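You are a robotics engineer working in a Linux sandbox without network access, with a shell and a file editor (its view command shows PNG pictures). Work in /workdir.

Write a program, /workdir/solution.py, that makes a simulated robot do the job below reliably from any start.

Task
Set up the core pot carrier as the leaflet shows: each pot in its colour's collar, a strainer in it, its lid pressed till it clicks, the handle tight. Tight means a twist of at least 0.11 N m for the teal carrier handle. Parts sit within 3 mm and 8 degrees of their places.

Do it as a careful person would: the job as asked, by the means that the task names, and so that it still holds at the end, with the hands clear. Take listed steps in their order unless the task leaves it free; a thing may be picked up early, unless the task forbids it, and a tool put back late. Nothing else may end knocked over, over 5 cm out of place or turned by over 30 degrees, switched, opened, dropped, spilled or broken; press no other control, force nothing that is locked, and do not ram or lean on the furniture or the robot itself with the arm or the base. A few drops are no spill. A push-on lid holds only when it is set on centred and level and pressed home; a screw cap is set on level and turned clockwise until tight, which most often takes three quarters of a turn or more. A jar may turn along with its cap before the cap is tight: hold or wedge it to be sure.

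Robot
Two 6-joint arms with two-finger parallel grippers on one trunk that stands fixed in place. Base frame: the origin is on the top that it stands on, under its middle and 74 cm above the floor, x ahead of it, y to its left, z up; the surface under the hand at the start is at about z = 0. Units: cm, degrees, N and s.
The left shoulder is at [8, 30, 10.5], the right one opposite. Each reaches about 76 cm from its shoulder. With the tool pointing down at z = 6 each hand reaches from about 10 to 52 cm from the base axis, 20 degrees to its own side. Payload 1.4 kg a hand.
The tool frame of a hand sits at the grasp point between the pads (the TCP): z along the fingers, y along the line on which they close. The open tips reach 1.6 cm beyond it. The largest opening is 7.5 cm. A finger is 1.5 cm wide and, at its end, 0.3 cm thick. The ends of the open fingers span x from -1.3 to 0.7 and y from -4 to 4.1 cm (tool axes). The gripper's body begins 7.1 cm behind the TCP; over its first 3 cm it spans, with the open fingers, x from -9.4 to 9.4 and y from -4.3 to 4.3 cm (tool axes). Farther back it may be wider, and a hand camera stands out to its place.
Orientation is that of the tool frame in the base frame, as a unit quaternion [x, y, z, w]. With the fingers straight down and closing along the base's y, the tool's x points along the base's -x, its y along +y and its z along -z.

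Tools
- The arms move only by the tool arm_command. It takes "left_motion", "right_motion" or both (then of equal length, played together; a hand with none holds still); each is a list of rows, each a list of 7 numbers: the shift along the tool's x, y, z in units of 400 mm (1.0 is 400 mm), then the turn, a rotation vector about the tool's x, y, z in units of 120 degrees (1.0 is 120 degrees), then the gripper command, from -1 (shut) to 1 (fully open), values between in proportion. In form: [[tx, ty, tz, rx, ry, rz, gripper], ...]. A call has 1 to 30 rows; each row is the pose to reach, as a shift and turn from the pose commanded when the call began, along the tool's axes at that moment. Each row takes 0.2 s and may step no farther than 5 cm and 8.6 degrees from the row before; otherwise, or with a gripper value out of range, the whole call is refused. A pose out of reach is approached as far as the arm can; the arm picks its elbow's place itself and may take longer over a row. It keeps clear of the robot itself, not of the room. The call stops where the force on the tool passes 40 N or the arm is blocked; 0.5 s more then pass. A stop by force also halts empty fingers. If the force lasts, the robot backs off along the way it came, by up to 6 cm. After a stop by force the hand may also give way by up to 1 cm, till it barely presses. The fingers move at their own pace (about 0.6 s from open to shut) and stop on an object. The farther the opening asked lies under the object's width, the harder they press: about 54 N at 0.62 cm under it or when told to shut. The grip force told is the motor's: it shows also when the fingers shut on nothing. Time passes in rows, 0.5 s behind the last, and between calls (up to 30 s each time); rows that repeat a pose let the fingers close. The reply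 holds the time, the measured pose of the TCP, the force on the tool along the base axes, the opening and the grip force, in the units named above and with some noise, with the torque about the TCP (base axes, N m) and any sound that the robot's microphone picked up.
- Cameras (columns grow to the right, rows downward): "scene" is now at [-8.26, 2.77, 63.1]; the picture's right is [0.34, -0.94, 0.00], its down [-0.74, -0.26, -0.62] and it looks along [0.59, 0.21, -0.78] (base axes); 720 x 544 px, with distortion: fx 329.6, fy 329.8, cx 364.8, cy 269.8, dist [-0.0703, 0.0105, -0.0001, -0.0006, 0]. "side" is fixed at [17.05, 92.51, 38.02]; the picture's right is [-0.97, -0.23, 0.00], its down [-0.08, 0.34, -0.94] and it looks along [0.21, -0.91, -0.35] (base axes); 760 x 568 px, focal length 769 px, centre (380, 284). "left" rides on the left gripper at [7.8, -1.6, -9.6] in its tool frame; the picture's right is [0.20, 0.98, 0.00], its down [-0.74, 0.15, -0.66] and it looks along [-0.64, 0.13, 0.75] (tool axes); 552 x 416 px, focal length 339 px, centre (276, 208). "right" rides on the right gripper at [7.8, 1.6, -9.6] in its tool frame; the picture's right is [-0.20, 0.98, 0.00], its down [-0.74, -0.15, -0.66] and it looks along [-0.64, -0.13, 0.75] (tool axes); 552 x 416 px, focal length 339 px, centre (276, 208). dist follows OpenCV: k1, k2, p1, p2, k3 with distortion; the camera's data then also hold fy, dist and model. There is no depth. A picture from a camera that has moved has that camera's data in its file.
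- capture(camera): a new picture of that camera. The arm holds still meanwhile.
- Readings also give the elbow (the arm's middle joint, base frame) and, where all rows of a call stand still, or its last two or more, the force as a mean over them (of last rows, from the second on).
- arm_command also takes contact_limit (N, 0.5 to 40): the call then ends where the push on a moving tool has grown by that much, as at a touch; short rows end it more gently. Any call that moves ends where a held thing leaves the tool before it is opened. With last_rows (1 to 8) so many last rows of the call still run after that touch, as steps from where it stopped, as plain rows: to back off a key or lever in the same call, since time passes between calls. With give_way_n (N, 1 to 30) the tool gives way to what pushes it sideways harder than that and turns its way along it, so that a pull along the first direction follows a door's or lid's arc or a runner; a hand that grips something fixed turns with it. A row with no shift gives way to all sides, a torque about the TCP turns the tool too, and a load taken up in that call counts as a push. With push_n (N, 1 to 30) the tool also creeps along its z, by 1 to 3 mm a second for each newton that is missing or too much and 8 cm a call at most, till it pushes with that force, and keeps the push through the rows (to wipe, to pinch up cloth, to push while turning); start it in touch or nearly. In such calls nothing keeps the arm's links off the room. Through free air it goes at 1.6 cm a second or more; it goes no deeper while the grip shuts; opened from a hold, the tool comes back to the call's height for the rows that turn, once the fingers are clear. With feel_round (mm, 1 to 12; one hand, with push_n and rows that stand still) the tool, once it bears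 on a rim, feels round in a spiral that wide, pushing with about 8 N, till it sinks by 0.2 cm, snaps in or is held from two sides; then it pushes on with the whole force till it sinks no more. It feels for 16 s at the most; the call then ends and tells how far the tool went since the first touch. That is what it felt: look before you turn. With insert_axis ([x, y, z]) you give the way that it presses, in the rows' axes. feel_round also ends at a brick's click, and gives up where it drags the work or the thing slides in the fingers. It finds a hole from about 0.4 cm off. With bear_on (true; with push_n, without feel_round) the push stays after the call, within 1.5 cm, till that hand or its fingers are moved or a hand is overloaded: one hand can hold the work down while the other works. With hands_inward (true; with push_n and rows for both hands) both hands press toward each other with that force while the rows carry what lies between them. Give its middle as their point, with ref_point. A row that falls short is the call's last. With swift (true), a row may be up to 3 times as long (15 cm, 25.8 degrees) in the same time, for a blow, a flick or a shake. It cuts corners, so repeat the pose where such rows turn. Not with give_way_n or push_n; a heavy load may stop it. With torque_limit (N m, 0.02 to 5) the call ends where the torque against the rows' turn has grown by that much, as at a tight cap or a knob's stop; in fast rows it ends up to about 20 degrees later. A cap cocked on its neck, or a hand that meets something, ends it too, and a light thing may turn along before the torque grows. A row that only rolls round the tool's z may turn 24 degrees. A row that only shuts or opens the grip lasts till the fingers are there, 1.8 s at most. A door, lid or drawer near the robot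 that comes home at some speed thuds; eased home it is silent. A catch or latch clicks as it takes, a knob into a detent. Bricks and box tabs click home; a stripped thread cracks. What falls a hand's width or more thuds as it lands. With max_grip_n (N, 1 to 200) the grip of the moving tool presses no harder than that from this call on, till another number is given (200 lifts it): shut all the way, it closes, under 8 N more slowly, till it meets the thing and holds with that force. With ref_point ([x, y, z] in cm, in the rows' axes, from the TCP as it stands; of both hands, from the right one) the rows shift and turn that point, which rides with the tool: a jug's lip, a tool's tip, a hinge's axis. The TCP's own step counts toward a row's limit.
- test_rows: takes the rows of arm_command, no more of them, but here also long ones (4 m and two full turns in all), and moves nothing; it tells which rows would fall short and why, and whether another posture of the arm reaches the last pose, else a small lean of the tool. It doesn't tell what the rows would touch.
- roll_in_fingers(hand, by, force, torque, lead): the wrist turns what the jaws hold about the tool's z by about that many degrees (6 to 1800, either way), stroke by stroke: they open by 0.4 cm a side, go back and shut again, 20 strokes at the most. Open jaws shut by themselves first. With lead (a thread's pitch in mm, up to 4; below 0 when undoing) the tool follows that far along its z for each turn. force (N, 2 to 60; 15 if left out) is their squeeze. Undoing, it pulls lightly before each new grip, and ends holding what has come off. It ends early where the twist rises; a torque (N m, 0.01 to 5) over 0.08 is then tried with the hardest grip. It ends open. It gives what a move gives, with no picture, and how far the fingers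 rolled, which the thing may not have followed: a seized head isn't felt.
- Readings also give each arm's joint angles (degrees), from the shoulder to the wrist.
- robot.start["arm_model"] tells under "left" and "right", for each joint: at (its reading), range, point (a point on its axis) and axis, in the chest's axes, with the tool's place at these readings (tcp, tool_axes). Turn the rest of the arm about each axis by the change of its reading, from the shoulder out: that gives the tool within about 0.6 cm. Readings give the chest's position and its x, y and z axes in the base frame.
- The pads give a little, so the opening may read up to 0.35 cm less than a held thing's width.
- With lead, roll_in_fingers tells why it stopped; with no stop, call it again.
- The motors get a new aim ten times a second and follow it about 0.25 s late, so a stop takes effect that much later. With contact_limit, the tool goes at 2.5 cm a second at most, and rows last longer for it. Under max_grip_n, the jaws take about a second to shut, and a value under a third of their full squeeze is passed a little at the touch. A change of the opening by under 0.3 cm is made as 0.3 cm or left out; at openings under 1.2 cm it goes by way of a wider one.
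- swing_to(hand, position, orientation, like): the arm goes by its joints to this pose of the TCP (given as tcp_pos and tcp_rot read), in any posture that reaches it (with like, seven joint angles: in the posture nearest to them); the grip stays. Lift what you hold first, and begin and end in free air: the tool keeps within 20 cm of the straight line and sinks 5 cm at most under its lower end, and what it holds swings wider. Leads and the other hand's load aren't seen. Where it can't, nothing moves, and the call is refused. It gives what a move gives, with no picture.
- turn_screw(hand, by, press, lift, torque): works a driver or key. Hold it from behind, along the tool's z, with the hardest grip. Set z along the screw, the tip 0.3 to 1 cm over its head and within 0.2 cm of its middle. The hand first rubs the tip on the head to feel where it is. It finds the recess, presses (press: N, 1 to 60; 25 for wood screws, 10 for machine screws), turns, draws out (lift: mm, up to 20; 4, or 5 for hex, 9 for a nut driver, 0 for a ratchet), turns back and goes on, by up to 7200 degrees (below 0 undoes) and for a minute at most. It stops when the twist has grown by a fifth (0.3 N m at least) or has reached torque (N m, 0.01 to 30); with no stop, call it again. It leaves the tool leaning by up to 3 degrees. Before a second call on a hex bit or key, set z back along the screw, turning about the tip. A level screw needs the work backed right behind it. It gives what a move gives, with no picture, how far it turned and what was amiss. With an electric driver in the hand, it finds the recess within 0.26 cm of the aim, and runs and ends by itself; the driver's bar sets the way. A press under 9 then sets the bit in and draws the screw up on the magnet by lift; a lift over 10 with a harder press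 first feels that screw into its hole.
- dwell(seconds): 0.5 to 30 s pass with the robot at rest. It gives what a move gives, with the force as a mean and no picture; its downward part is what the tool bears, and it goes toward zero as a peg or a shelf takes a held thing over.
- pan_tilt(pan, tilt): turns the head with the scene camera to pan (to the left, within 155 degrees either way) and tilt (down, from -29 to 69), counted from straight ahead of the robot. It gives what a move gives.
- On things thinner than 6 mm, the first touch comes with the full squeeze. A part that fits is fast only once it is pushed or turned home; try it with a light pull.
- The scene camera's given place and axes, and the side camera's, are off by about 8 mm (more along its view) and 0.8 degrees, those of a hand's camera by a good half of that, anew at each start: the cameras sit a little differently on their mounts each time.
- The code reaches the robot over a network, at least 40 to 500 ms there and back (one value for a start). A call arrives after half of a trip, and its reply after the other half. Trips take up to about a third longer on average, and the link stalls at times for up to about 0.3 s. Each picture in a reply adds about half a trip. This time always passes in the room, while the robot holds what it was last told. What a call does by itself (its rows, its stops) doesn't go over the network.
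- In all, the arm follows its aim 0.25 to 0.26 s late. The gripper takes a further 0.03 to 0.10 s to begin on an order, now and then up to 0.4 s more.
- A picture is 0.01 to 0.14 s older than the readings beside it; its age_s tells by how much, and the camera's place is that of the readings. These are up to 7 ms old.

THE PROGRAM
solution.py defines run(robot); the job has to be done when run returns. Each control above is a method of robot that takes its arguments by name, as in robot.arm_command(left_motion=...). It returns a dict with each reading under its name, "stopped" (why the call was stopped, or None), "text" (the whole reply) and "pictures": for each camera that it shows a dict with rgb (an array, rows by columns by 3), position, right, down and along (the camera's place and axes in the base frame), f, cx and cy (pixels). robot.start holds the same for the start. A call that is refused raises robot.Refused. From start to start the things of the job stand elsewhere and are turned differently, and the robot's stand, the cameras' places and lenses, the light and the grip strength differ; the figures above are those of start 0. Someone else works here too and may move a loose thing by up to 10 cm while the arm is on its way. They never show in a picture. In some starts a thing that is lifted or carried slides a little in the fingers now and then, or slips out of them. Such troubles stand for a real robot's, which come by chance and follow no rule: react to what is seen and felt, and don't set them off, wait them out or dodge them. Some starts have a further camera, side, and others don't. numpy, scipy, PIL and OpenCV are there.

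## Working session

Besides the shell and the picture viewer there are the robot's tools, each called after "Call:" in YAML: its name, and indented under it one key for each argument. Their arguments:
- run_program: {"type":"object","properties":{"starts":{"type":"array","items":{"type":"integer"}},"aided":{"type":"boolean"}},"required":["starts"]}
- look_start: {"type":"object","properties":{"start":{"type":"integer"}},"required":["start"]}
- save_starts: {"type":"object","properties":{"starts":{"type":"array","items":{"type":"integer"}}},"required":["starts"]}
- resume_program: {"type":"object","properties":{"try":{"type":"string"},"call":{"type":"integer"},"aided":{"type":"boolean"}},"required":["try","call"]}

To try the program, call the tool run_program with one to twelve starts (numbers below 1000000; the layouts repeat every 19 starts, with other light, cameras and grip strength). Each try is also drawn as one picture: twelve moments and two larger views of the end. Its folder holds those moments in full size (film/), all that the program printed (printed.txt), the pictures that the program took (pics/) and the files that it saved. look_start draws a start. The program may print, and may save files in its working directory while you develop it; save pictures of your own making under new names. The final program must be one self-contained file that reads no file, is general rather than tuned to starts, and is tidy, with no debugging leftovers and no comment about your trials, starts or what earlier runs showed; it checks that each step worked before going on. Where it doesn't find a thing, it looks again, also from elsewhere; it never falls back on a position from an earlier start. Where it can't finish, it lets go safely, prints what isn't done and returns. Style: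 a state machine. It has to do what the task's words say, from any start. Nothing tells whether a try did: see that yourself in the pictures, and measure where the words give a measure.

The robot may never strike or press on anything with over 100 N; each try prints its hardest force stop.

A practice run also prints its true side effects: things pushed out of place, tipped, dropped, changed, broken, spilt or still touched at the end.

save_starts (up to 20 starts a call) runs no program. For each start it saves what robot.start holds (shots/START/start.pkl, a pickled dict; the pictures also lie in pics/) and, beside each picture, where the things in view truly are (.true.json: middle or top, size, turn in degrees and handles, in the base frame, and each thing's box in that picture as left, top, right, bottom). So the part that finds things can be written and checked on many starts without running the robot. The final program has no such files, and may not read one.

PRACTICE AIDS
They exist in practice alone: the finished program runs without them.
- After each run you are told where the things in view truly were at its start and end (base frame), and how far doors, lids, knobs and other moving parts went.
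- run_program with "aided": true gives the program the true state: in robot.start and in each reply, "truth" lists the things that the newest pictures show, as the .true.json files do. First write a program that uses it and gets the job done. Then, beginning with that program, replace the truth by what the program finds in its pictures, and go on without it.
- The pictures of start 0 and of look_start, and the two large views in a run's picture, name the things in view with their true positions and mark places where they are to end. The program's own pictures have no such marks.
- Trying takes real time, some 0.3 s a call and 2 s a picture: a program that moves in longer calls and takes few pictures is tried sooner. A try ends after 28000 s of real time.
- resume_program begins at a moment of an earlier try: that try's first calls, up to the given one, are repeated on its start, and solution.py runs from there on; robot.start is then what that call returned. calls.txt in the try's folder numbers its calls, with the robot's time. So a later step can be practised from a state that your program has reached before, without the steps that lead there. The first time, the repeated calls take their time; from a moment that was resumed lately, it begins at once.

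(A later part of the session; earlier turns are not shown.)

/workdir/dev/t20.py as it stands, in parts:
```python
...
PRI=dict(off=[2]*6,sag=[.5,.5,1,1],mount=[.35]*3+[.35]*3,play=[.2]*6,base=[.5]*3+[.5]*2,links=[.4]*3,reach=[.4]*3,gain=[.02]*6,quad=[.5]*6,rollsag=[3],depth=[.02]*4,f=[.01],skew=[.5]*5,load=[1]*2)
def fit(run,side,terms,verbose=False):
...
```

```bash
cd /workdir/dev && cat > t21.py <<'E'
from t20 import *
PRI['base']=[1.5]*3+[1.5]*2
CASES=CASES+(('015_start13','left'),('015_start8','left'))
base=['off','sag','mount','play','base']
for run,side in sorted(CASES): fit(run,side,base+['depth'],['base','off','sag','depth'])
for extra in (['links','reach'],['gain'],['f'],['skew'],['rollsag'],['quad']):
    print('==',extra)
    for run,side in CASES[:3]: fit(run,side,base+['depth']+extra,extra+['base'])
E
python t21.py
```

```text
start0 l n192 cost 192 | disc lat 0.035 dep 0.020 rot 0.27 | parts lat 0.071 dep 0.602 base[ 1.39  0.4  -0.24 -0.21 -1.16] off[-0.27  0.85 -0.    3.1   0.16 -2.88] sag[-0.06 -0.11 -0.24  0.28] depth[0.002 0.007 0.003 0.014]
start0 r n52 cost 57 | disc lat 0.045 dep 0.023 rot 0.24 | parts lat 0.051 dep 0.635 base[ 1.25 -0.62 -0.24  0.02 -0.59] off[-0.44 -0.42  1.44  2.29 -2.81  0.22] sag[-0.04 -0.21 -0.42 -0.61] depth[0.003 0.012 0.018 0.004]
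start13 l n29 cost 42 | disc lat 0.048 dep 0.037 rot 0.40 | parts lat 0.068 dep 1.175 base[-0.46 -0.06 -0.26  0.91 -0.25] off[ 0.31 -0.92  1.22 -1.71  0.3   1.36] sag[-0.06 -0.13 -0.47 -0.74] depth[0.004 0.007 0.002 0.006]
start13 r n109 cost 115 | disc lat 0.044 dep 0.033 rot 0.35 | parts lat 0.057 dep 0.408 base[-0.38 -0.22 -0.1  -0.1  -0.84] off[-0.3   0.59 -0.91 -0.35 -1.16 -0.23] sag[-0.07 -0.03 -0.44 -0.11] depth[0.006 0.012 0.019 0.016]
start2 l n81 cost 138 | disc lat 0.062 dep 0.021 rot 0.48 | parts lat 0.077 dep 1.053 base[ 0.24 -0.32 -0.23 -0.17 -1.34] off[ 0.27  0.29  0.77 -0.36  0.41  2.79] sag[-0.05 -0.12 -0.36  0.11] depth[0.003 0.013 0.01  0.015]
start2 r n116 cost 194 | disc lat 0.044 dep 0.024 rot 0.32 | parts lat 0.098 dep 0.505 base[ 0.47 -0.16 -0.44  0.2  -1.21] off[-0.51  0.89 -0.77  1.11 -1.6   2.08] sag[-0.06 -0.02 -0.78 -1.92] depth[0.001 0.012 0.015 0.019]
start8 l n20 cost 14 | disc lat 0.019 dep 0.029 rot 0.39 | parts lat 0.040 dep 0.979 base[ 1.13  0.25  0.44 -0.    0.18] off[ 0.29 -0.22  0.65  2.8   0.25  0.97] sag[-0.08  0.12  0.23 -0.11] depth[-0.     0.017  0.012  0.001]
start8 r n245 cost 294 | disc lat 0.046 dep 0.025 rot 0.22 | parts lat 0.090 dep 0.370 base[-1.45 -0.37  0.19 -0.1  -0.41] off[-0.06 -0.4   0.03 -3.96 -0.53  3.71] sag[-0.03  0.03 -0.61 -0.72] depth[0.003 0.011 0.013 0.01 ]
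== ['links', 'reach']
start0 l n192 cost 187 | disc lat 0.035 dep 0.019 rot 0.27 | parts lat 0.069 dep 0.606 links[-0.08 -0.03  0.12] reach[-0.17 -0.06 -0.16] base[ 1.38  0.39 -0.12 -0.2  -1.14]
start8 r n245 cost 293 | disc lat 0.045 dep 0.026 rot 0.22 | parts lat 0.090 dep 0.373 links[-0.01  0.01 -0.02] reach[ 0.25  0.14 -0.05] base[-1.45 -0.37  0.17 -0.1  -0.43]
start2 r n116 cost 190 | disc lat 0.043 dep 0.023 rot 0.32 | parts lat 0.096 dep 0.497 links[ 0.04  0.   -0.47] reach[ 0.39 -0.16 -0.09] base[ 0.48 -0.17 -0.66  0.21 -1.23]
== ['gain']
start0 l n192 cost 179 | disc lat 0.035 dep 0.020 rot 0.26 | parts lat 0.064 dep 0.609 gain[ 0.003 -0.004 -0.004  0.001  0.004 -0.   ] base[ 1.48  0.37 -0.23 -0.16 -1.04]
start8 r n245 cost 279 | disc lat 0.044 dep 0.022 rot 0.22 | parts lat 0.084 dep 0.375 gain[-0.001  0.019 -0.001 -0.009  0.003 -0.001] base[-1.49 -0.38 -0.02 -0.08 -0.47]
start2 r n116 cost 187 | disc lat 0.044 dep 0.023 rot 0.31 | parts lat 0.091 dep 0.490 gain[0.001 0.03  0.002 0.004 0.018 0.   ] base[ 0.5  -0.16 -0.3   0.07 -1.1 ]
== ['f']
start0 l n192 cost 183 | disc lat 0.035 dep 0.021 rot 0.27 | parts lat 0.065 dep 0.615 f[-0.005] base[ 1.39  0.4  -0.26 -0.22 -1.15]
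start8 r n245 cost 294 | disc lat 0.046 dep 0.025 rot 0.22 | parts lat 0.090 dep 0.368 f[0.001] base[-1.45 -0.37  0.19 -0.1  -0.41]
start2 r n116 cost 193 | disc lat 0.044 dep 0.024 rot 0.32 | parts lat 0.098 dep 0.500 f[0.001] base[ 0.47 -0.16 -0.45  0.2  -1.21]
== ['skew']
start0 l n192 cost 184 | disc lat 0.035 dep 0.019 rot 0.26 | parts lat 0.070 dep 0.600 skew[-0.24 -0.22 -0.26  0.16  0.12] base[ 1.39  0.41 -0.23 -0.24 -1.18]
start8 r n245 cost 288 | disc lat 0.044 dep 0.026 rot 0.20 | parts lat 0.092 dep 0.369 skew[-0.1   0.03  0.07 -0.12  0.23] base[-1.44 -0.39  0.27 -0.07 -0.39]
start2 r n116 cost 183 | disc lat 0.045 dep 0.024 rot 0.29 | parts lat 0.089 dep 0.490 skew[ 0.15  0.03  0.06 -0.83  0.4 ] base[ 0.47 -0.14 -0.22  0.17 -1.21]
== ['rollsag']
start0 l n192 cost 192 | disc lat 0.035 dep 0.020 rot 0.27 | parts lat 0.071 dep 0.602 rollsag[-2.11] base[ 1.38  0.4  -0.26 -0.21 -1.16]
start8 r n245 cost 293 | disc lat 0.045 dep 0.026 rot 0.21 | parts lat 0.090 dep 0.370 rollsag[-1.79] base[-1.45 -0.37  0.21 -0.1  -0.42]
start2 r n116 cost 193 | disc lat 0.043 dep 0.024 rot 0.31 | parts lat 0.098 dep 0.505 rollsag[-3.22] base[ 0.47 -0.16 -0.45  0.19 -1.21]
== ['quad']
start0 l n192 cost 186 | disc lat 0.035 dep 0.021 rot 0.25 | parts lat 0.071 dep 0.607 quad[ 0.08  0.09  0.05  0.22  0.06 -0.24] base[ 1.4   0.39 -0.3  -0.18 -1.14]
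start8 r n245 cost 279 | disc lat 0.043 dep 0.025 rot 0.21 | parts lat 0.085 dep 0.375 quad[-0.06  0.8  -0.38  0.31 -0.67  0.14] base[-1.44 -0.36  0.13 -0.12 -0.42]
start2 r n116 cost 183 | disc lat 0.044 dep 0.023 rot 0.30 | parts lat 0.088 dep 0.485 quad[-0.09 -0.85  0.03  0.04  0.73  0.37] base[ 0.49 -0.16 -0.36  0.05 -1.09]
```

```bash
cd /workdir && ls && wc -l src/*.py && cat src/a_geometry.py && cat build.py
```

```text
build.py
dev
pics
runs
shots
solution.py
src
start0
tmp
   183 src/a_geometry.py
   432 src/b_vision.py
    72 src/c_belief.py
   221 src/d_arm.py
   362 src/e_bench.py
   285 src/f_plan.py
   516 src/g_job.py
  2071 total
import cv2
import numpy as np
from scipy.linalg import block_diag
from scipy.spatial.transform import Rotation

# Lengths are in cm and angles in degrees, except where a name or comment says otherwise.
UP = np.array([0.0, 0.0, 1.0])
COLOURS = ("red", "orange", "yellow", "green", "blue", "purple")  # clockwise round the disc
HUES = dict(red=0, orange=25, yellow=49, green=137, blue=218, purple=267, teal=184)

DISC_RADIUS, DISC_TOP, COLLAR_CIRCLE = 8.11, 1.3, 5.6
COLLAR_OUTER, COLLAR_INNER, COLLAR_TOP = 2.03, 1.69, 2.2
STUD_TOP, TRAY_TOP = 2.1, 0.37
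SHAPES = dict(pot=(1.615, 2.97, 1.4), strainer=(1.295, 3.45, 1.06), lid=(1.905, 1.74, 1.66))  # radius, height, bore
HANDLE = ((1.19, 0.0, 1.18), (0.65, 1.18, 5.7), (1.12, 5.7, 5.88), (1.32, 5.88, 7.03), (1.12, 7.03, 7.2))  # radius, from, to
SEAT = dict(pot=DISC_TOP, strainer=1.78, lid=3.72, handle=DISC_TOP)  # height of a part's foot on the carrier
POT_RIM = SEAT["pot"] + SHAPES["pot"][1]


def unit(v):
    v = np.asarray(v, float)
    return v / np.maximum(np.linalg.norm(v, axis=-1, keepdims=True), 1e-12)


def wrap(angle):
    return (np.asarray(angle) + 180.0) % 360.0 - 180.0


def bearing(v):
    v = np.asarray(v)
    return np.degrees(np.arctan2(v[..., 1], v[..., 0]))


def heading(angle):
    a = np.radians(angle)
    return np.stack([np.cos(a), np.sin(a), np.zeros_like(a)], -1)


def span(a, b):
    """Horizontal distance."""
    return np.linalg.norm(np.asarray(a)[..., :2] - np.asarray(b)[..., :2], axis=-1)


def at_height(p, z):
    return np.array([p[0], p[1], z], float)


def angle_between(a, b):
    return float(np.degrees(np.arccos(np.clip(unit(a) @ unit(b), -1, 1))))


def ramp(x, low, high):
    return np.clip((x - low) / (high - low), 0.0, 1.0)


def about(axis, angle):
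    """Rotation matrices about the base axis 0, 1 or 2."""
    a = np.radians(angle)
    i, j = (axis + 1) % 3, (axis + 2) % 3
    m = np.zeros(np.shape(a) + (3, 3))
    m[..., axis, axis] = 1
    m[..., i, i] = m[..., j, j] = np.cos(a)
    m[..., j, i] = np.sin(a)
    m[..., i, j] = -np.sin(a)
    return m


def skew(v):
    return np.cross(np.eye(3), v)


def turn(rotvec):
    return Rotation.from_rotvec(rotvec).as_matrix()


def rotvec(matrix):
    return Rotation.from_matrix(matrix).as_rotvec()


def turn_onto(a, b):
    """The smallest rotation that takes direction a to direction b."""
    axis = np.cross(unit(a), unit(b))
    if np.linalg.norm(axis) < 1e-9:
        axis = np.cross(a, [0.6, 0.8, 0.1])
    return turn(unit(axis) * np.radians(angle_between(a, b)))


def pointing(yaw, lean):
    """Tool axes with a level closing line: fingers down, their tips swung by lean toward yaw."""
    return about(2, yaw) @ about(1, 180.0 - np.asarray(lean, float))


class Pose:
    """Axes (as columns) and origin of a frame."""

    def __init__(self, axes, origin):
        self.R, self.p = np.array(axes, float), np.array(origin, float)

    def __matmul__(self, other):
        return Pose(self.R @ other.R, self.R @ other.p + self.p)

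    def __call__(self, points):
        return np.asarray(points) @ self.R.T + self.p

    def inverse(self):
        return Pose(self.R.T, -self.R.T @ self.p)

    def shifted(self, shift):
        return Pose(self.R, self.p + shift)

    def moved(self, step):
        """Shifted by step[:3] and turned about its origin by the rotation vector step[3:] (radians)."""
        return Pose(turn(step[3:]) @ self.R, self.p + step[:3])

    def step_from(self, other):
        return np.r_[self.p - other.p, rotvec(self.R @ other.R.T)]

    @property
    def axis(self):
        return self.R[:, 2]


def upright(point, yaw=0.0):
    return Pose(about(2, yaw), point)


def bends(angles):
    """Turns the slopes of an arm's links into the angles between them."""
    return np.concatenate([angles[..., :2], np.diff(angles[..., 1:4]), angles[..., 4:]], -1)


def unbend(angles):
    return np.concatenate([angles[..., :1], np.cumsum(angles[..., 1:4], -1), angles[..., 4:]], -1)


class Chain:
    """An arm's links. Its angles are: bearing of the arm's plane; slopes of upper arm, forearm and
    wrist link from the vertical; side lean and roll of the tool."""

    def __init__(self, model, chest):
        point, at = np.array(model["point"]) + chest, model["at"]
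        axis, tool = np.array(model["axis"]), np.array(model["tool_axes"]).T
        wrist = point[5] + axis[5] * ((point[6] - point[5]) @ axis[5])
        self.base = at_height(point[0], 0.0)
        self.shoulder = (span(point[1], point[0]), point[1][2])
        self.links = np.linalg.norm([point[3] - point[1], point[4] - point[3], wrist - point[4]], axis=1)
        self.reach = tool.T @ (np.array(model["tcp"]) + chest - wrist)
        self.crook = at[1] + at[3] - angle_between(point[4] - point[3], UP)
        limits = np.array(model["range"])
        self.limits = np.array([np.sort(limits[0] * axis[0][2]), limits[1],
                                (self.crook + 14, limits[3][1]), limits[4], limits[5] - 90, limits[6]])

    def joints(self, angles):
        """Places of shoulder, elbow, forearm's end and wrist."""
        out = heading(angles[..., 0])
        points = [self.base + out * self.shoulder[0] + UP * self.shoulder[1]]
        for k, length in enumerate(self.links):
            slope = np.radians(angles[..., k + 1, None])
            points.append(points[-1] + length * (out * np.sin(slope) + UP * np.cos(slope)))
        return points

    def forward(self, angles):
        R = about(2, angles[..., 0]) @ about(1, angles[..., 3]) @ about(0, angles[..., 4]) @ about(2, angles[..., 5])
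        return R, self.joints(angles)[3] + R @ self.reach

    def inverse(self, R, p):
        wrist = p - R @ self.reach - self.base
        swing = bearing(wrist)
        M = about(2, -swing) @ R
        slope = np.arctan2(M[..., 0, 2], M[..., 2, 2]) % (2 * np.pi)
        out = np.hypot(wrist[..., 0], wrist[..., 1]) - self.shoulder[0] - self.links[2] * np.sin(slope)
        up = wrist[..., 2] - self.shoulder[1] - self.links[2] * np.cos(slope)
        far, (l1, l2) = np.hypot(out, up), self.links[:2]
        line = np.arctan2(out, up)
        upper = line - np.arccos(np.clip((far ** 2 + l1 ** 2 - l2 ** 2) / (2 * far * l1), -1, 1))
        fore = line + np.arccos(np.clip((far ** 2 + l2 ** 2 - l1 ** 2) / (2 * far * l2), -1, 1))
        side, roll = -np.arcsin(np.clip(M[..., 1, 2], -1, 1)), np.arctan2(M[..., 1, 0], M[..., 1, 1])
        return np.stack([swing, *np.degrees([upper, fore, slope, side, roll])], -1)

    def margin(self, angles):
        """How far the nearest joint is from its end."""
        q = bends(angles) + (0, 0, self.crook, -self.crook, 0, 0)
        return np.minimum(q - self.limits[:, 0], self.limits[:, 1] - q).min(-1)
import glob,sys
parts=[open(f).read().rstrip()+'\n' for f in sorted(glob.glob('/workdir/src/[a-y]_*.py'))]
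for extra in sys.argv[1:]: parts.append(open('/workdir/dev/'+extra+'.py').read())
open('/workdir/solution.py','w').write('\n\n'.join(parts))
```

```bash
cd /workdir && cat src/b_vision.py
```

```text
# ---------------------------------------------------------------------------------------------- seeing

TABLE_TINT = np.array([0.195, 0.055])  # log of green over red and of green over blue
FINGER = np.array([(0.65, 0, 1.6), (-0.65, 0, 1.6), (0.65, 0.3, 1.6), (-0.65, 0.3, 1.6), (0.7, 0.8, 0), (-2.0, 0, 0),
                   (0.8, 2.2, -2.5), (-4.4, 0, -2.0), (0.9, 3.4, -4.8), (0.9, 0, -4.8), (-9.4, 0, -4.6)])


class Balance:
    """Keeps a camera's colour gains, taken from the table top whenever enough of it is in view."""

    def __init__(self):
        self.gains = np.ones(3, np.float32)

    def __call__(self, rgb):
        pixels = cv2.GaussianBlur(rgb, (0, 0), 1.5)[::3, ::3].reshape(-1, 3) + 1
        tint = np.log(pixels[:, 1:2] / pixels[:, ::2])
        table = (abs(tint.mean(1) - 0.14) < 0.06) & (abs(tint[:, 0] - tint[:, 1] - 0.14) < 0.28) & (pixels[:, 1] > 90)
        if table.mean() > 0.04:
            middle = np.median(tint[table], 0)
            for _ in range(4):
                near = table & (np.linalg.norm(tint - middle, axis=1) < 0.05)
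                middle = tint[near].mean(0) if near.any() else middle
            if near.mean() > 0.03:
                cast = middle - TABLE_TINT
                self.gains = np.float32(np.exp([cast[0], 0, cast[1]]) * 180 / np.percentile(pixels[near, 1], 80))
        return rgb * self.gains


class View:
    """A picture with the believed pose of its camera."""

    def __init__(self, picture, camera):
        self.camera, self.pose = camera, camera.pose()
        self.focal = np.array([picture["f"], picture.get("fy", picture["f"])])
        self.centre = np.array([picture["cx"], picture["cy"]]) - 0.5
        self.lens = np.array(picture.get("dist", np.zeros(5)), float)
        rgb = camera.balance(np.asarray(picture["rgb"], np.float32))
        self.rgb = cv2.GaussianBlur(rgb, (0, 0), 0.7)
        self.hsv = cv2.split(cv2.cvtColor(cv2.GaussianBlur(rgb, (0, 0), 1.0) / 255, cv2.COLOR_RGB2HSV))
        self.clear = np.ones(rgb.shape[:2], np.float32)
        self.maps = {}

    def project(self, points):
        q = (np.asarray(points) - self.pose.p) @ self.pose.R
        xy = np.clip(q[..., :2] / np.maximum(q[..., 2:], 0.1), -50, 50)
        r2 = np.minimum(np.sum(xy * xy, -1, keepdims=True), 3)
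        return xy * (1 + r2 * (self.lens[0] + r2 * self.lens[1])) * self.focal + self.centre

    def rays(self, pixels):
        xy = seen = (np.asarray(pixels, float) - self.centre) / self.focal
        for _ in range(8):
            r2 = np.sum(xy * xy, -1, keepdims=True)
            xy = seen / (1 + r2 * (self.lens[0] + r2 * self.lens[1]))
        return unit(np.concatenate([xy, np.ones_like(xy[..., :1])], -1)) @ self.pose.R.T

    def on_level(self, pixels, z):
        """Where the rays through the pixels meet the level z."""
        rays = self.rays(pixels)
        return self.pose.p + rays * (z - self.pose.p[2]) / np.minimum(rays[..., 2:], -1e-3)

    def blind(self, points, margin=3):
        """Marks what the hull of the points covers as not to be trusted."""
        depth = (points - self.pose.p) @ self.pose.axis - 1.0
        front, back = points[depth > 0], points[depth <= 0, None]
        if len(front):
            share = depth[depth > 0] / (depth[depth > 0] - depth[depth <= 0, None])
            points = np.vstack([front, *(front + share[..., None] * (back - front))])
            hull = cv2.convexHull(np.round(self.project(points)).astype(np.int32))
            cv2.fillConvexPoly(self.clear, hull, 0)
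            cv2.polylines(self.clear, [hull], True, 0, 2 * margin)

    @staticmethod
    def sample(image, pixels):
        flat = np.float32(pixels).reshape(-1, 2)
        grid = np.resize(flat, (len(flat) // 512 + 1, 512, 2))
        values = cv2.remap(image, grid, None, cv2.INTER_LINEAR, borderMode=cv2.BORDER_CONSTANT)
        return values.reshape((-1,) + image.shape[2:])[:len(flat)].reshape(np.shape(pixels)[:-1] + image.shape[2:])

    def like(self, stuff):
        """For each pixel, from 0 to 1, how much it looks like the stuff."""
        if stuff not in self.maps:
            hue, sat, val = self.hsv

            def tone(middle, inner, outer):
                return ramp(abs(wrap(hue - middle)), outer, inner)

            if stuff in HUES:
                width = dict(red=9, orange=8, yellow=9, teal=10, blue=12).get(stuff, 18)
                found = tone(HUES[stuff], width, width + 7) * ramp(sat, 0.28, 0.42) * ramp(sat * val, 0.03, 0.06)
            elif stuff.startswith("faint "):
                found = tone(HUES[stuff[6:]], 10, 18) * ramp(sat, 0.10, 0.30) * ramp(sat * val, 0.03, 0.06)
            elif stuff == "lid":
                found = tone(205, 14, 24) * ramp(sat, 0.09, 0.15) * ramp(sat, 0.55, 0.42) * ramp(val, 0.17, 0.26)
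            elif stuff == "strainer":
                found = ramp(sat, 0.16, 0.10) * ramp(val, 0.26, 0.38)
            elif stuff == "disc":
                found = ramp(sat, 0.13, 0.07) * ramp(val, 0.3, 0.45)
            elif stuff == "table":
                found = tone(158, 22, 35) * ramp(sat, 0.07, 0.12) * ramp(sat, 0.42, 0.32) * ramp(val, 0.22, 0.32)
            elif stuff == "tray":
                found = ramp(sat * val, 0.09, 0.05) * ramp(val, 0.40, 0.32)
            elif stuff == "paper":
                found = tone(45, 25, 45) * ramp(sat, 0.015, 0.04) * ramp(sat, 0.3, 0.22) * ramp(val, 0.3, 0.45)
            elif stuff == "cloth":
                found = tone(335, 14, 22) * ramp(sat, 0.14, 0.22) * ramp(sat, 0.7, 0.6)
            else:
                found = np.maximum(self.like("table"), self.like("tray"))
            self.maps[stuff] = np.float32(found)
        return self.maps[stuff]


class Drum:
    """A cylinder along the z of its frame; with a bore it is open at the top, or at the bottom if it is a lid."""

    def __init__(self, stuff, radius, low, high, bore=0.0, middle=(0, 0), through=False, weight=1.0):
        self.stuff, self.radius, self.low, self.high, self.bore = stuff, radius, low, high, bore
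        self.middle, self.through, self.weight = np.array([middle[0], middle[1], 0.0]), through, weight

    def distance(self, points):
        out = span(points, self.middle) - self.radius
        up = np.maximum(points[..., 2] - self.high, self.low - points[..., 2])
        return np.hypot(np.maximum(out, 0), np.maximum(up, 0)) + np.minimum(np.maximum(out, up), 0)

    def hides(self, points, eye):
        """Which points it covers as seen from eye, all in its own frame."""
        start, way = points - self.middle, eye - points
        a = np.sum(way[:, :2] ** 2, 1) + 1e-9
        b = np.sum(start[:, :2] * way[:, :2], 1)
        square = b * b - a * (np.sum(start[:, :2] ** 2, 1) - self.radius ** 2)
        root, rise = np.sqrt(np.maximum(square, 0)), np.where(abs(way[:, 2]) < 1e-6, 1e-6, way[:, 2])
        ends = (np.array([[self.low], [self.high]]) - start[:, 2]) / rise
        enter = np.maximum(np.maximum((-b - root) / a, ends.min(0)), 0.002)
        return (square > 0) & (enter < np.minimum(np.minimum((-b + root) / a, ends.max(0)), 1))

    def edges(self, eye):
        """Points on its visible edges, their tangents, the ways out of it, and which are creases."""
        ring = heading(np.arange(0, 360, 7.5 if self.radius < 5 else 4))
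        along = np.cross(UP, ring)
        sight = eye - self.middle
        near_z, far_z = (self.high, self.low) if sight[2] > (self.low + self.high) / 2 else (self.low, self.high)
        capped = not self.low < sight[2] < self.high
        facing = (ring @ sight - self.radius) / np.linalg.norm(sight - UP * near_z)
        end = UP * np.sign(near_z - far_z)
        parts = [(ring * self.radius + UP * far_z, along, ring - end, facing > 0.04, False),
                 (ring * self.radius + UP * near_z, along, ring + end, (facing < -0.04) & capped, False),
                 (ring * self.radius + UP * near_z, along, ring - end, (facing > 0.2) & capped, True),
                 (ring * self.radius + UP * near_z, along, ring + end, (facing > 0.04) & (not capped), False)]
        if self.bore and capped and near_z == (self.low if self.stuff == "lid" else self.high):
            parts.append((ring * self.bore + UP * near_z, along, -ring, facing > 0.25, not self.through))
            if self.through:
                parts.append((ring * self.bore + UP * far_z, along, -ring, facing < -0.3, False))
            else:
                parts.append((ring * self.bore + UP * near_z, along, -ring, facing <= 0.25, True))
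        away = np.hypot(sight[0], sight[1])
        if away > 1.2 * self.radius and self.high - self.low > 1:
            levels = np.arange(self.low + 0.2, self.high - 0.1, 0.2)[:, None] * UP
            for sign in (-1, 1):
                out = np.tile(heading(bearing(sight) + sign * np.degrees(np.arccos(self.radius / away))), (len(levels), 1))
                parts.append((out * self.radius + levels, out * 0 + UP, out, np.ones(len(out), bool), False))
        points, tangents, outs = (np.vstack([part[k][part[3]] for part in parts]) for k in range(3))
        return points + self.middle, tangents, outs, np.concatenate([np.full(part[3].sum(), part[4]) for part in parts])


class Tips:
    """The outline of both fingertips at an opening, as the hand's own camera sees it."""

    stuff, weight = "tray", 1.0
    CORNERS = np.array([(0.48, 0.63, 0), (0.54, 0.275, 1.6), (0.54, 0, 1.6), (-0.59, 0, 1.6), (-2.08, 0.02, 0),
                        (-3.5, 0.14, -1.5)])
    SIDES = ((10, (0, 1, 0)), (3, (1, 0, 1)), (5, (0, -1, 0)), (10, (0, -1, 0)), (10, (0, -1, 0)))

    def __init__(self, opening):
        self.opening = opening

    def edges(self, eye):
        rows = []
        for mirror in ((1, 1, 1), (1, -1, 1)):
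            corners = (self.CORNERS + (0, self.opening / 2, 0)) * mirror
            for first, second, (count, out) in zip(corners, corners[1:], self.SIDES):
                for share in (np.arange(count) + 0.5) / count:
                    rows.append((first + share * (second - first), unit(second - first), np.multiply(out, mirror)))
        return (*np.array(rows).transpose(1, 0, 2), np.zeros(len(rows), bool))


class Fit:
    """A pose found in a picture, what the picture tells about it, and how much of the outline bore it out."""

    def __init__(self, pose, information, hits, count):
        self.pose, self.information, self.hits, self.count = pose, information, hits, count
        self.support, self.merit, self.surprise = hits / max(count, 1), hits - 0.6 * (count - hits), 0.0


def visible_edges(view, drums, pose, screens):
    """The edge samples of drums at pose that neither they nor the screens (drum, pose) hide."""
    eye, rows = pose.inverse()(view.pose.p), []
    for drum in drums:
        points, tangents, outs, crease = drum.edges(eye)
        keep = np.ones(len(points), bool)
        for other in drums:
            if other is not drum and not other.through:
                keep &= ~other.hides(points + 0.03 * outs, eye)
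            if other is not drum and other.stuff == drum.stuff:  # no edge shows against its own colour
                keep &= ~crease & ~other.hides(points + 0.08 * outs, 2 * points - eye)
        rows.append((points[keep], tangents[keep], outs[keep], crease[keep],
                     np.full(keep.sum(), drum.stuff, object), np.full(keep.sum(), drum.weight)))
    points, tangents, outs, crease, stuff, weight = (np.concatenate(column) for column in zip(*rows))
    world = pose(points)
    pixels = view.project(world)
    along = unit(view.project(world + 0.01 * tangents @ pose.R.T) - pixels)
    normals = np.stack([-along[:, 1], along[:, 0]], 1)
    normals *= np.sign(np.sum(normals * (view.project(world + 0.01 * outs @ pose.R.T) - pixels), 1))[:, None]
    keep = np.minimum(view.sample(view.clear, pixels + 3 * normals), view.sample(view.clear, pixels - 3 * normals)) > 0.99
    for drum, place in screens:
        keep &= ~drum.hides(place.inverse()(world), place.inverse()(view.pose.p))
    return points[keep], pixels[keep], normals[keep], crease[keep], stuff[keep], weight[keep]


def search_edges(view, pixels, normals, crease, stuff, reach):
    """Looks along each normal for its edge; gives the offsets in pixels and how sure each is."""
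    steps = np.arange(-reach - 3, reach + 3.01, 0.5)
    lines = pixels[:, None] + steps[:, None] * normals[:, None]
    colour, likeness = view.sample(view.rgb, lines), np.zeros(lines.shape[:2], np.float32)
    for name in set(stuff):
        likeness[stuff == name] = view.sample(view.like(name), lines[stuff == name])
    change = (colour[:, 4:-8] + colour[:, 5:-7] - colour[:, 7:-5] - colour[:, 8:-4]) / 2
    inside = np.maximum(likeness[:, 1:-11], likeness[:, 3:-9])
    outside = np.minimum(likeness[:, 11:-1], likeness[:, 12:])
    strength = np.where(crease[:, None], np.maximum(change.sum(2), 0) * 0.58, np.linalg.norm(change, axis=2))
    plain = crease | (stuff == "strainer")
    merit = strength * (0.1 + inside * np.where(plain[:, None], 1.0, 1.0 - 0.8 * outside))
    steps = steps[6:-6]
    merit *= np.exp(-0.5 * (steps / reach) ** 2) * (view.sample(view.clear, lines[:, 6:-6]) > 0.99)
    merit[:, 1:-1] *= (strength[:, 1:-1] >= strength[:, :-2]) & (strength[:, 1:-1] > strength[:, 2:])
    best, row = merit[:, 1:-1].argmax(1) + 1, np.arange(len(pixels))
    before, peak, after = strength[row, best - 1], strength[row, best], strength[row, best + 1]
    offset = steps[best] + np.clip(0.25 * (before - after) / np.minimum(before - 2 * peak + after, -1e-6), -0.5, 0.5)
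    return offset, ramp(merit[row, best], 2.0, 9.0)


def pose_slopes(view, world, pivot):
    """How the pixels of points move with a step of the frame at pivot that carries them."""
    pixels = view.project(world)
    by_shift = np.stack([(view.project(world + 1e-3 * e) - pixels) / 1e-3 for e in np.eye(3)], -1)
    return np.concatenate([by_shift, np.cross((world - pivot)[:, None], by_shift)], -1)


def spread(shift, tilt, pivot=(0, 0, 0)):
    """A covariance for steps of a pose that tilts about a pivot, which is given from its origin."""
    lever = np.block([[np.eye(3), skew(pivot)], [np.zeros((3, 3)), np.eye(3)]])
    return lever @ np.diag(np.r_[np.broadcast_to(shift, 3), np.radians(np.broadcast_to(tilt, 3))] ** 2) @ lever.T


def fit_outline(view, drums, prior, doubt, screens=(), reaches=(7, 5, 3, 2.5, 2), start=None):
    """Moves the drums from prior (doubt is its covariance) till their edges lie on the picture's."""
    pose, stiffness = start or prior, np.linalg.inv(doubt)
    for reach in reaches:
        points, pixels, normals, crease, stuff, weight = visible_edges(view, drums, pose, screens)
        if len(points) < 12:
            return Fit(pose, np.zeros((6, 6)), 0, len(points))
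        offset, sure = search_edges(view, pixels, normals, crease, stuff, reach)
        targets, width = pixels + offset[:, None] * normals, max(0.7, 0.3 * reach)
        for _ in range(4):
            world = pose(points)
            miss = np.sum((targets - view.project(world)) * normals, 1)
            slopes = np.einsum("ni,nij->nj", normals, pose_slopes(view, world, pose.p))
            weights = weight * sure / (1 + (miss / width) ** 2) ** 2 / max(1.0, width) ** 2
            information = slopes.T @ (slopes * weights[:, None])
            pull = slopes.T @ (weights * miss) - stiffness @ pose.step_from(prior)
            pose = pose.moved(np.linalg.solve(information + stiffness, pull))
    return Fit(pose, information, float(np.sum(sure * (abs(miss) < 1.2))), len(points))


def template_score(view, places, samples, stuff):
    """Mean likeness of the samples (toward the camera, across, up) round each place, and the share in view."""
    toward = heading(bearing(view.pose.p - places))
    frames = np.stack([toward, np.cross(UP, toward), toward * 0 + UP], 1)
    pixels = view.project(places[:, None] + np.asarray(samples, float) @ frames)
    clear = view.sample(view.clear, pixels)
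    return (view.sample(view.like(stuff), pixels) * clear).sum(1) / np.maximum(clear.sum(1), 1), clear.mean(1)


def arc(radius, z, first=0, last=330, step=30):
    return heading(np.arange(first, last + 1, step)) * radius + UP * z


def collar_offset(colour):
    return heading(-60.0 * COLOURS.index(colour)) * COLLAR_CIRCLE


def part_drums(kind, colour=None):
    if kind == "handle":
        return [Drum("teal", *piece) for piece in HANDLE]
    radius, height, bore = SHAPES[kind]
    return [Drum(colour or kind, radius, 0, height, bore)]


def carrier_drums(filled):
    """The disc and its collars; filled tells for each colour the kinds that are in place."""
    drums = [Drum("disc", DISC_RADIUS, DISC_TOP - 0.01, DISC_TOP, through=True, weight=0.4)]
    return drums + [Drum(colour, COLLAR_OUTER, DISC_TOP, COLLAR_TOP, 0 if filled[colour] else COLLAR_INNER,
                         collar_offset(colour), not filled[colour]) for colour in COLOURS]


def search_disc(view, filled, around, extent):
    """Finds the ring of colours near a place. Gives its rough pose, its score and the collars' places."""
    step, maps = 0.3, []
    grid = level_grid(around, extent + 8, step)
    for colour in COLOURS:
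        stuff = "faint " + colour if np.linalg.norm(view.pose.p - at_height(around, 0)) > 40 else colour
        tinted = cv2.dilate(view.like(stuff), np.ones((25, 25), np.uint8))
        near = view.sample(tinted, view.project(grid + heading(bearing(view.pose.p - grid)) * 1.9 + UP * 2)) > 0.5
        near |= view.sample(tinted, view.project(grid + UP * 3)) > 0.5
        if filled[colour]:
            inner = np.vstack([arc(1.9, 2.2, -90, 90), arc(2.05, 1.7, -60, 60), arc(1.6, 2.7, -60, 60)])
            outer = np.vstack([arc(2.7, DISC_TOP, -90, 90), arc(1.0, SEAT["lid"] + 1.8)[:12 * ("lid" in filled[colour])]])
            if "lid" not in filled[colour]:
                inner = np.vstack([inner, arc(1.5, POT_RIM, -90, 90)])
                outer = np.vstack([outer, arc(2.2, POT_RIM, 120, 240)])
        else:
            inner = np.vstack([arc(1.88, COLLAR_TOP), arc(2.05, 1.75, -60, 60)])
            outer = np.vstack([arc(0.5, 1.75), arc(2.7, DISC_TOP, -90, 90), arc(2.7, COLLAR_TOP, 90, 270)])
        score = np.zeros(grid.shape[:2], np.float32)
        if near.any():
            found, share = template_score(view, grid[near], inner, stuff)
            spill = template_score(view, grid[near], outer, stuff)[0]
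            score[near] = np.maximum(found - 1.5 * spill, 0) * ramp(share, 0.15, 0.7)
        maps.append(cv2.GaussianBlur(score, (0, 0), 0.7))
    wide = [cv2.GaussianBlur(cv2.dilate(m, np.ones((3, 3), np.uint8)), (0, 0), 1.0) for m in maps]
    pad, best = int(7 / step), (-1, None)
    for yaw in np.arange(0.0, 360, 3):
        shifts = [np.round((about(2, yaw) @ collar_offset(c))[:2] / step).astype(int) + pad for c in COLOURS]
        size = len(grid) - 2 * pad
        total = sum(m[i:i + size, j:j + size] for m, (i, j) in zip(wide, shifts))
        i, j = np.unravel_index(total.argmax(), total.shape)
        if total[i, j] > best[0]:
            best = (float(total[i, j]), upright(grid[i + pad, j + pad], yaw))
    collars = {}
    for colour, score in zip(COLOURS, maps):
        score = score * (span(grid, best[1](collar_offset(colour))) < 1.3)
        if score.max() > 0.3:
            top = score > 0.85 * score.max()
            collars[colour] = np.average(grid[top], 0, score[top])
    return best[1], best[0], collars


def pose_from_collars(view, collars, prior, doubt, start):
    """The disc's pose that puts its collars where they were seen."""
    pose, stiffness = start, np.linalg.inv(doubt)
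    points = np.array([collar_offset(c) for c in collars]) + 2 * UP
    targets = view.project(np.array(list(collars.values())) + 2 * UP)
    for _ in range(6):
        miss = targets - view.project(pose(points))
        slopes = pose_slopes(view, pose(points), pose.p).reshape(-1, 6)
        weights = np.repeat(1 / (9 + np.sum(miss ** 2, 1) / 4), 2)
        pull = slopes.T @ (weights * miss.ravel()) - stiffness @ pose.step_from(prior)
        pose = pose.moved(np.linalg.solve(slopes.T @ (slopes * weights[:, None]) + stiffness, pull))
    return pose


def level_grid(around, extent, step):
    ticks = np.arange(-extent, extent + step / 2, step)
    return np.stack(np.meshgrid(ticks + around[0], ticks + around[1], [0.0], indexing="ij"), -1)[:, :, 0]


def search_standing(view, kind, stuff, places):
    """The places where an upright part seems to stand, the likeliest first."""
    radius, height, _ = SHAPES[kind]
    places = places[view.sample(view.like(stuff), view.project(places + UP * 0.7 * height)) > 0.3]
    if not len(places):
        return []
    inner = np.vstack([arc(radius - 0.2, height, 0, 320, 40), arc(radius, 0.5, -60, 60), arc(radius, height - 0.4, -60, 60),
                       arc(radius / 2, height, 0, 270, 90)])
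    outer = np.vstack([arc(radius + 0.6, 0.0, -90, 90), arc(radius + 0.6, height, 90, 270),
                       arc(radius + 0.5, height / 2, 90, 270, 180)])
    found, share = template_score(view, places, inner, stuff)
    score = (found - 1.2 * template_score(view, places, outer, stuff)[0]) * ramp(share, 0.3, 0.7)
    peaks = []
    while score.max() > 0.3 and len(peaks) < 12:
        near = span(places, places[score.argmax()]) < 1.6 * radius
        top = near & (score > 0.9 * score.max())
        peaks.append(np.average(places[top], 0, score[top]))
        score[near] = 0
    return peaks


def patches(mask, least):
    """The pixels (column, row) of each connected patch, the largest first."""
    _, labels, stats, _ = cv2.connectedComponentsWithStats(np.uint8(mask))
    order = 1 + np.argsort(-stats[1:, cv2.CC_STAT_AREA])
    return [np.argwhere(labels == k)[:, ::-1] for k in order if stats[k, cv2.CC_STAT_AREA] >= least]


def table_outline(view):
    """Points round the part of the table top that is in view."""
    mask = cv2.morphologyEx(np.uint8(view.like("table") > 0.8), cv2.MORPH_OPEN, np.ones((9, 9), np.uint8))
    found = patches(mask, 2500)
    return np.float32(view.on_level(np.vstack(found)[::7], 0.0)[:, :2]) if found else np.zeros((0, 2), np.float32)


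LEAFLET_WIDTH, LEAFLET_HEIGHT, LEAFLET_LEAN = 41.5, 30.0, 28.0


def search_leaflet(view):
    """The frame of the leaflet's face, at the middle of its foot with x into it, or None."""
    def face(across, up):
        return np.array([(0, a * LEAFLET_WIDTH / 2, u) for a in across for u in up]) @ about(1, LEAFLET_LEAN).T

    row = np.linspace(-0.95, 0.95, 12)
    paper = cv2.dilate(view.like("paper"), np.ones((5, 5), np.uint8))
    groups = ((face(row, (4, 11, 18, 25, 28.5)), paper, 1.5), (face((-1.12, 1.12), (4, 11, 18, 25)), paper, -0.7),
              (face(row, (0.6, 1.5)), view.like("table"), -1.0), (face(row, (0,)) - (0.6, 0, 0), view.like("table"), 0.6),
              (face((-1.06, 1.06), (0.5, 2)), view.like("table"), 0.3), (face((-0.97, 0.97), (0.8, 2)), view.like("table"), -0.3))
    seeds = np.argwhere(cv2.blur(paper, (61, 61)) > 0.45)[::50, ::-1]
    if not len(seeds):
        return None
    seeds = view.on_level(seeds, LEAFLET_HEIGHT * 0.45)
    seeds = seeds[span(seeds, np.zeros(3)) < 95]
    if not len(seeds):
        return None
    place = np.median(seeds, 0)
    yaw = bearing(place)
    for extent, step, turns in ((18, 1.5, np.arange(-60, 61, 5)), (2, 0.33, np.arange(-5, 5.1, 1))):
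        places, scores = level_grid(place, extent, step).reshape(-1, 3), []
        for change in turns:
            scores.append(0)
            for points, image, weight in groups:
                pixels = view.project(places[:, None] + points @ about(2, yaw + change).T)
                clear = view.sample(view.clear, pixels)
                scores[-1] += weight * (view.sample(image, pixels) * clear).sum(1) / (clear.sum(1) + 1)
        k, m = np.unravel_index(np.argmax(scores), np.shape(scores))
        place, yaw = places[m], yaw + turns[k]
    return Pose(about(2, yaw) @ about(1, LEAFLET_LEAN), place) if np.max(scores) > 1.0 else None
```

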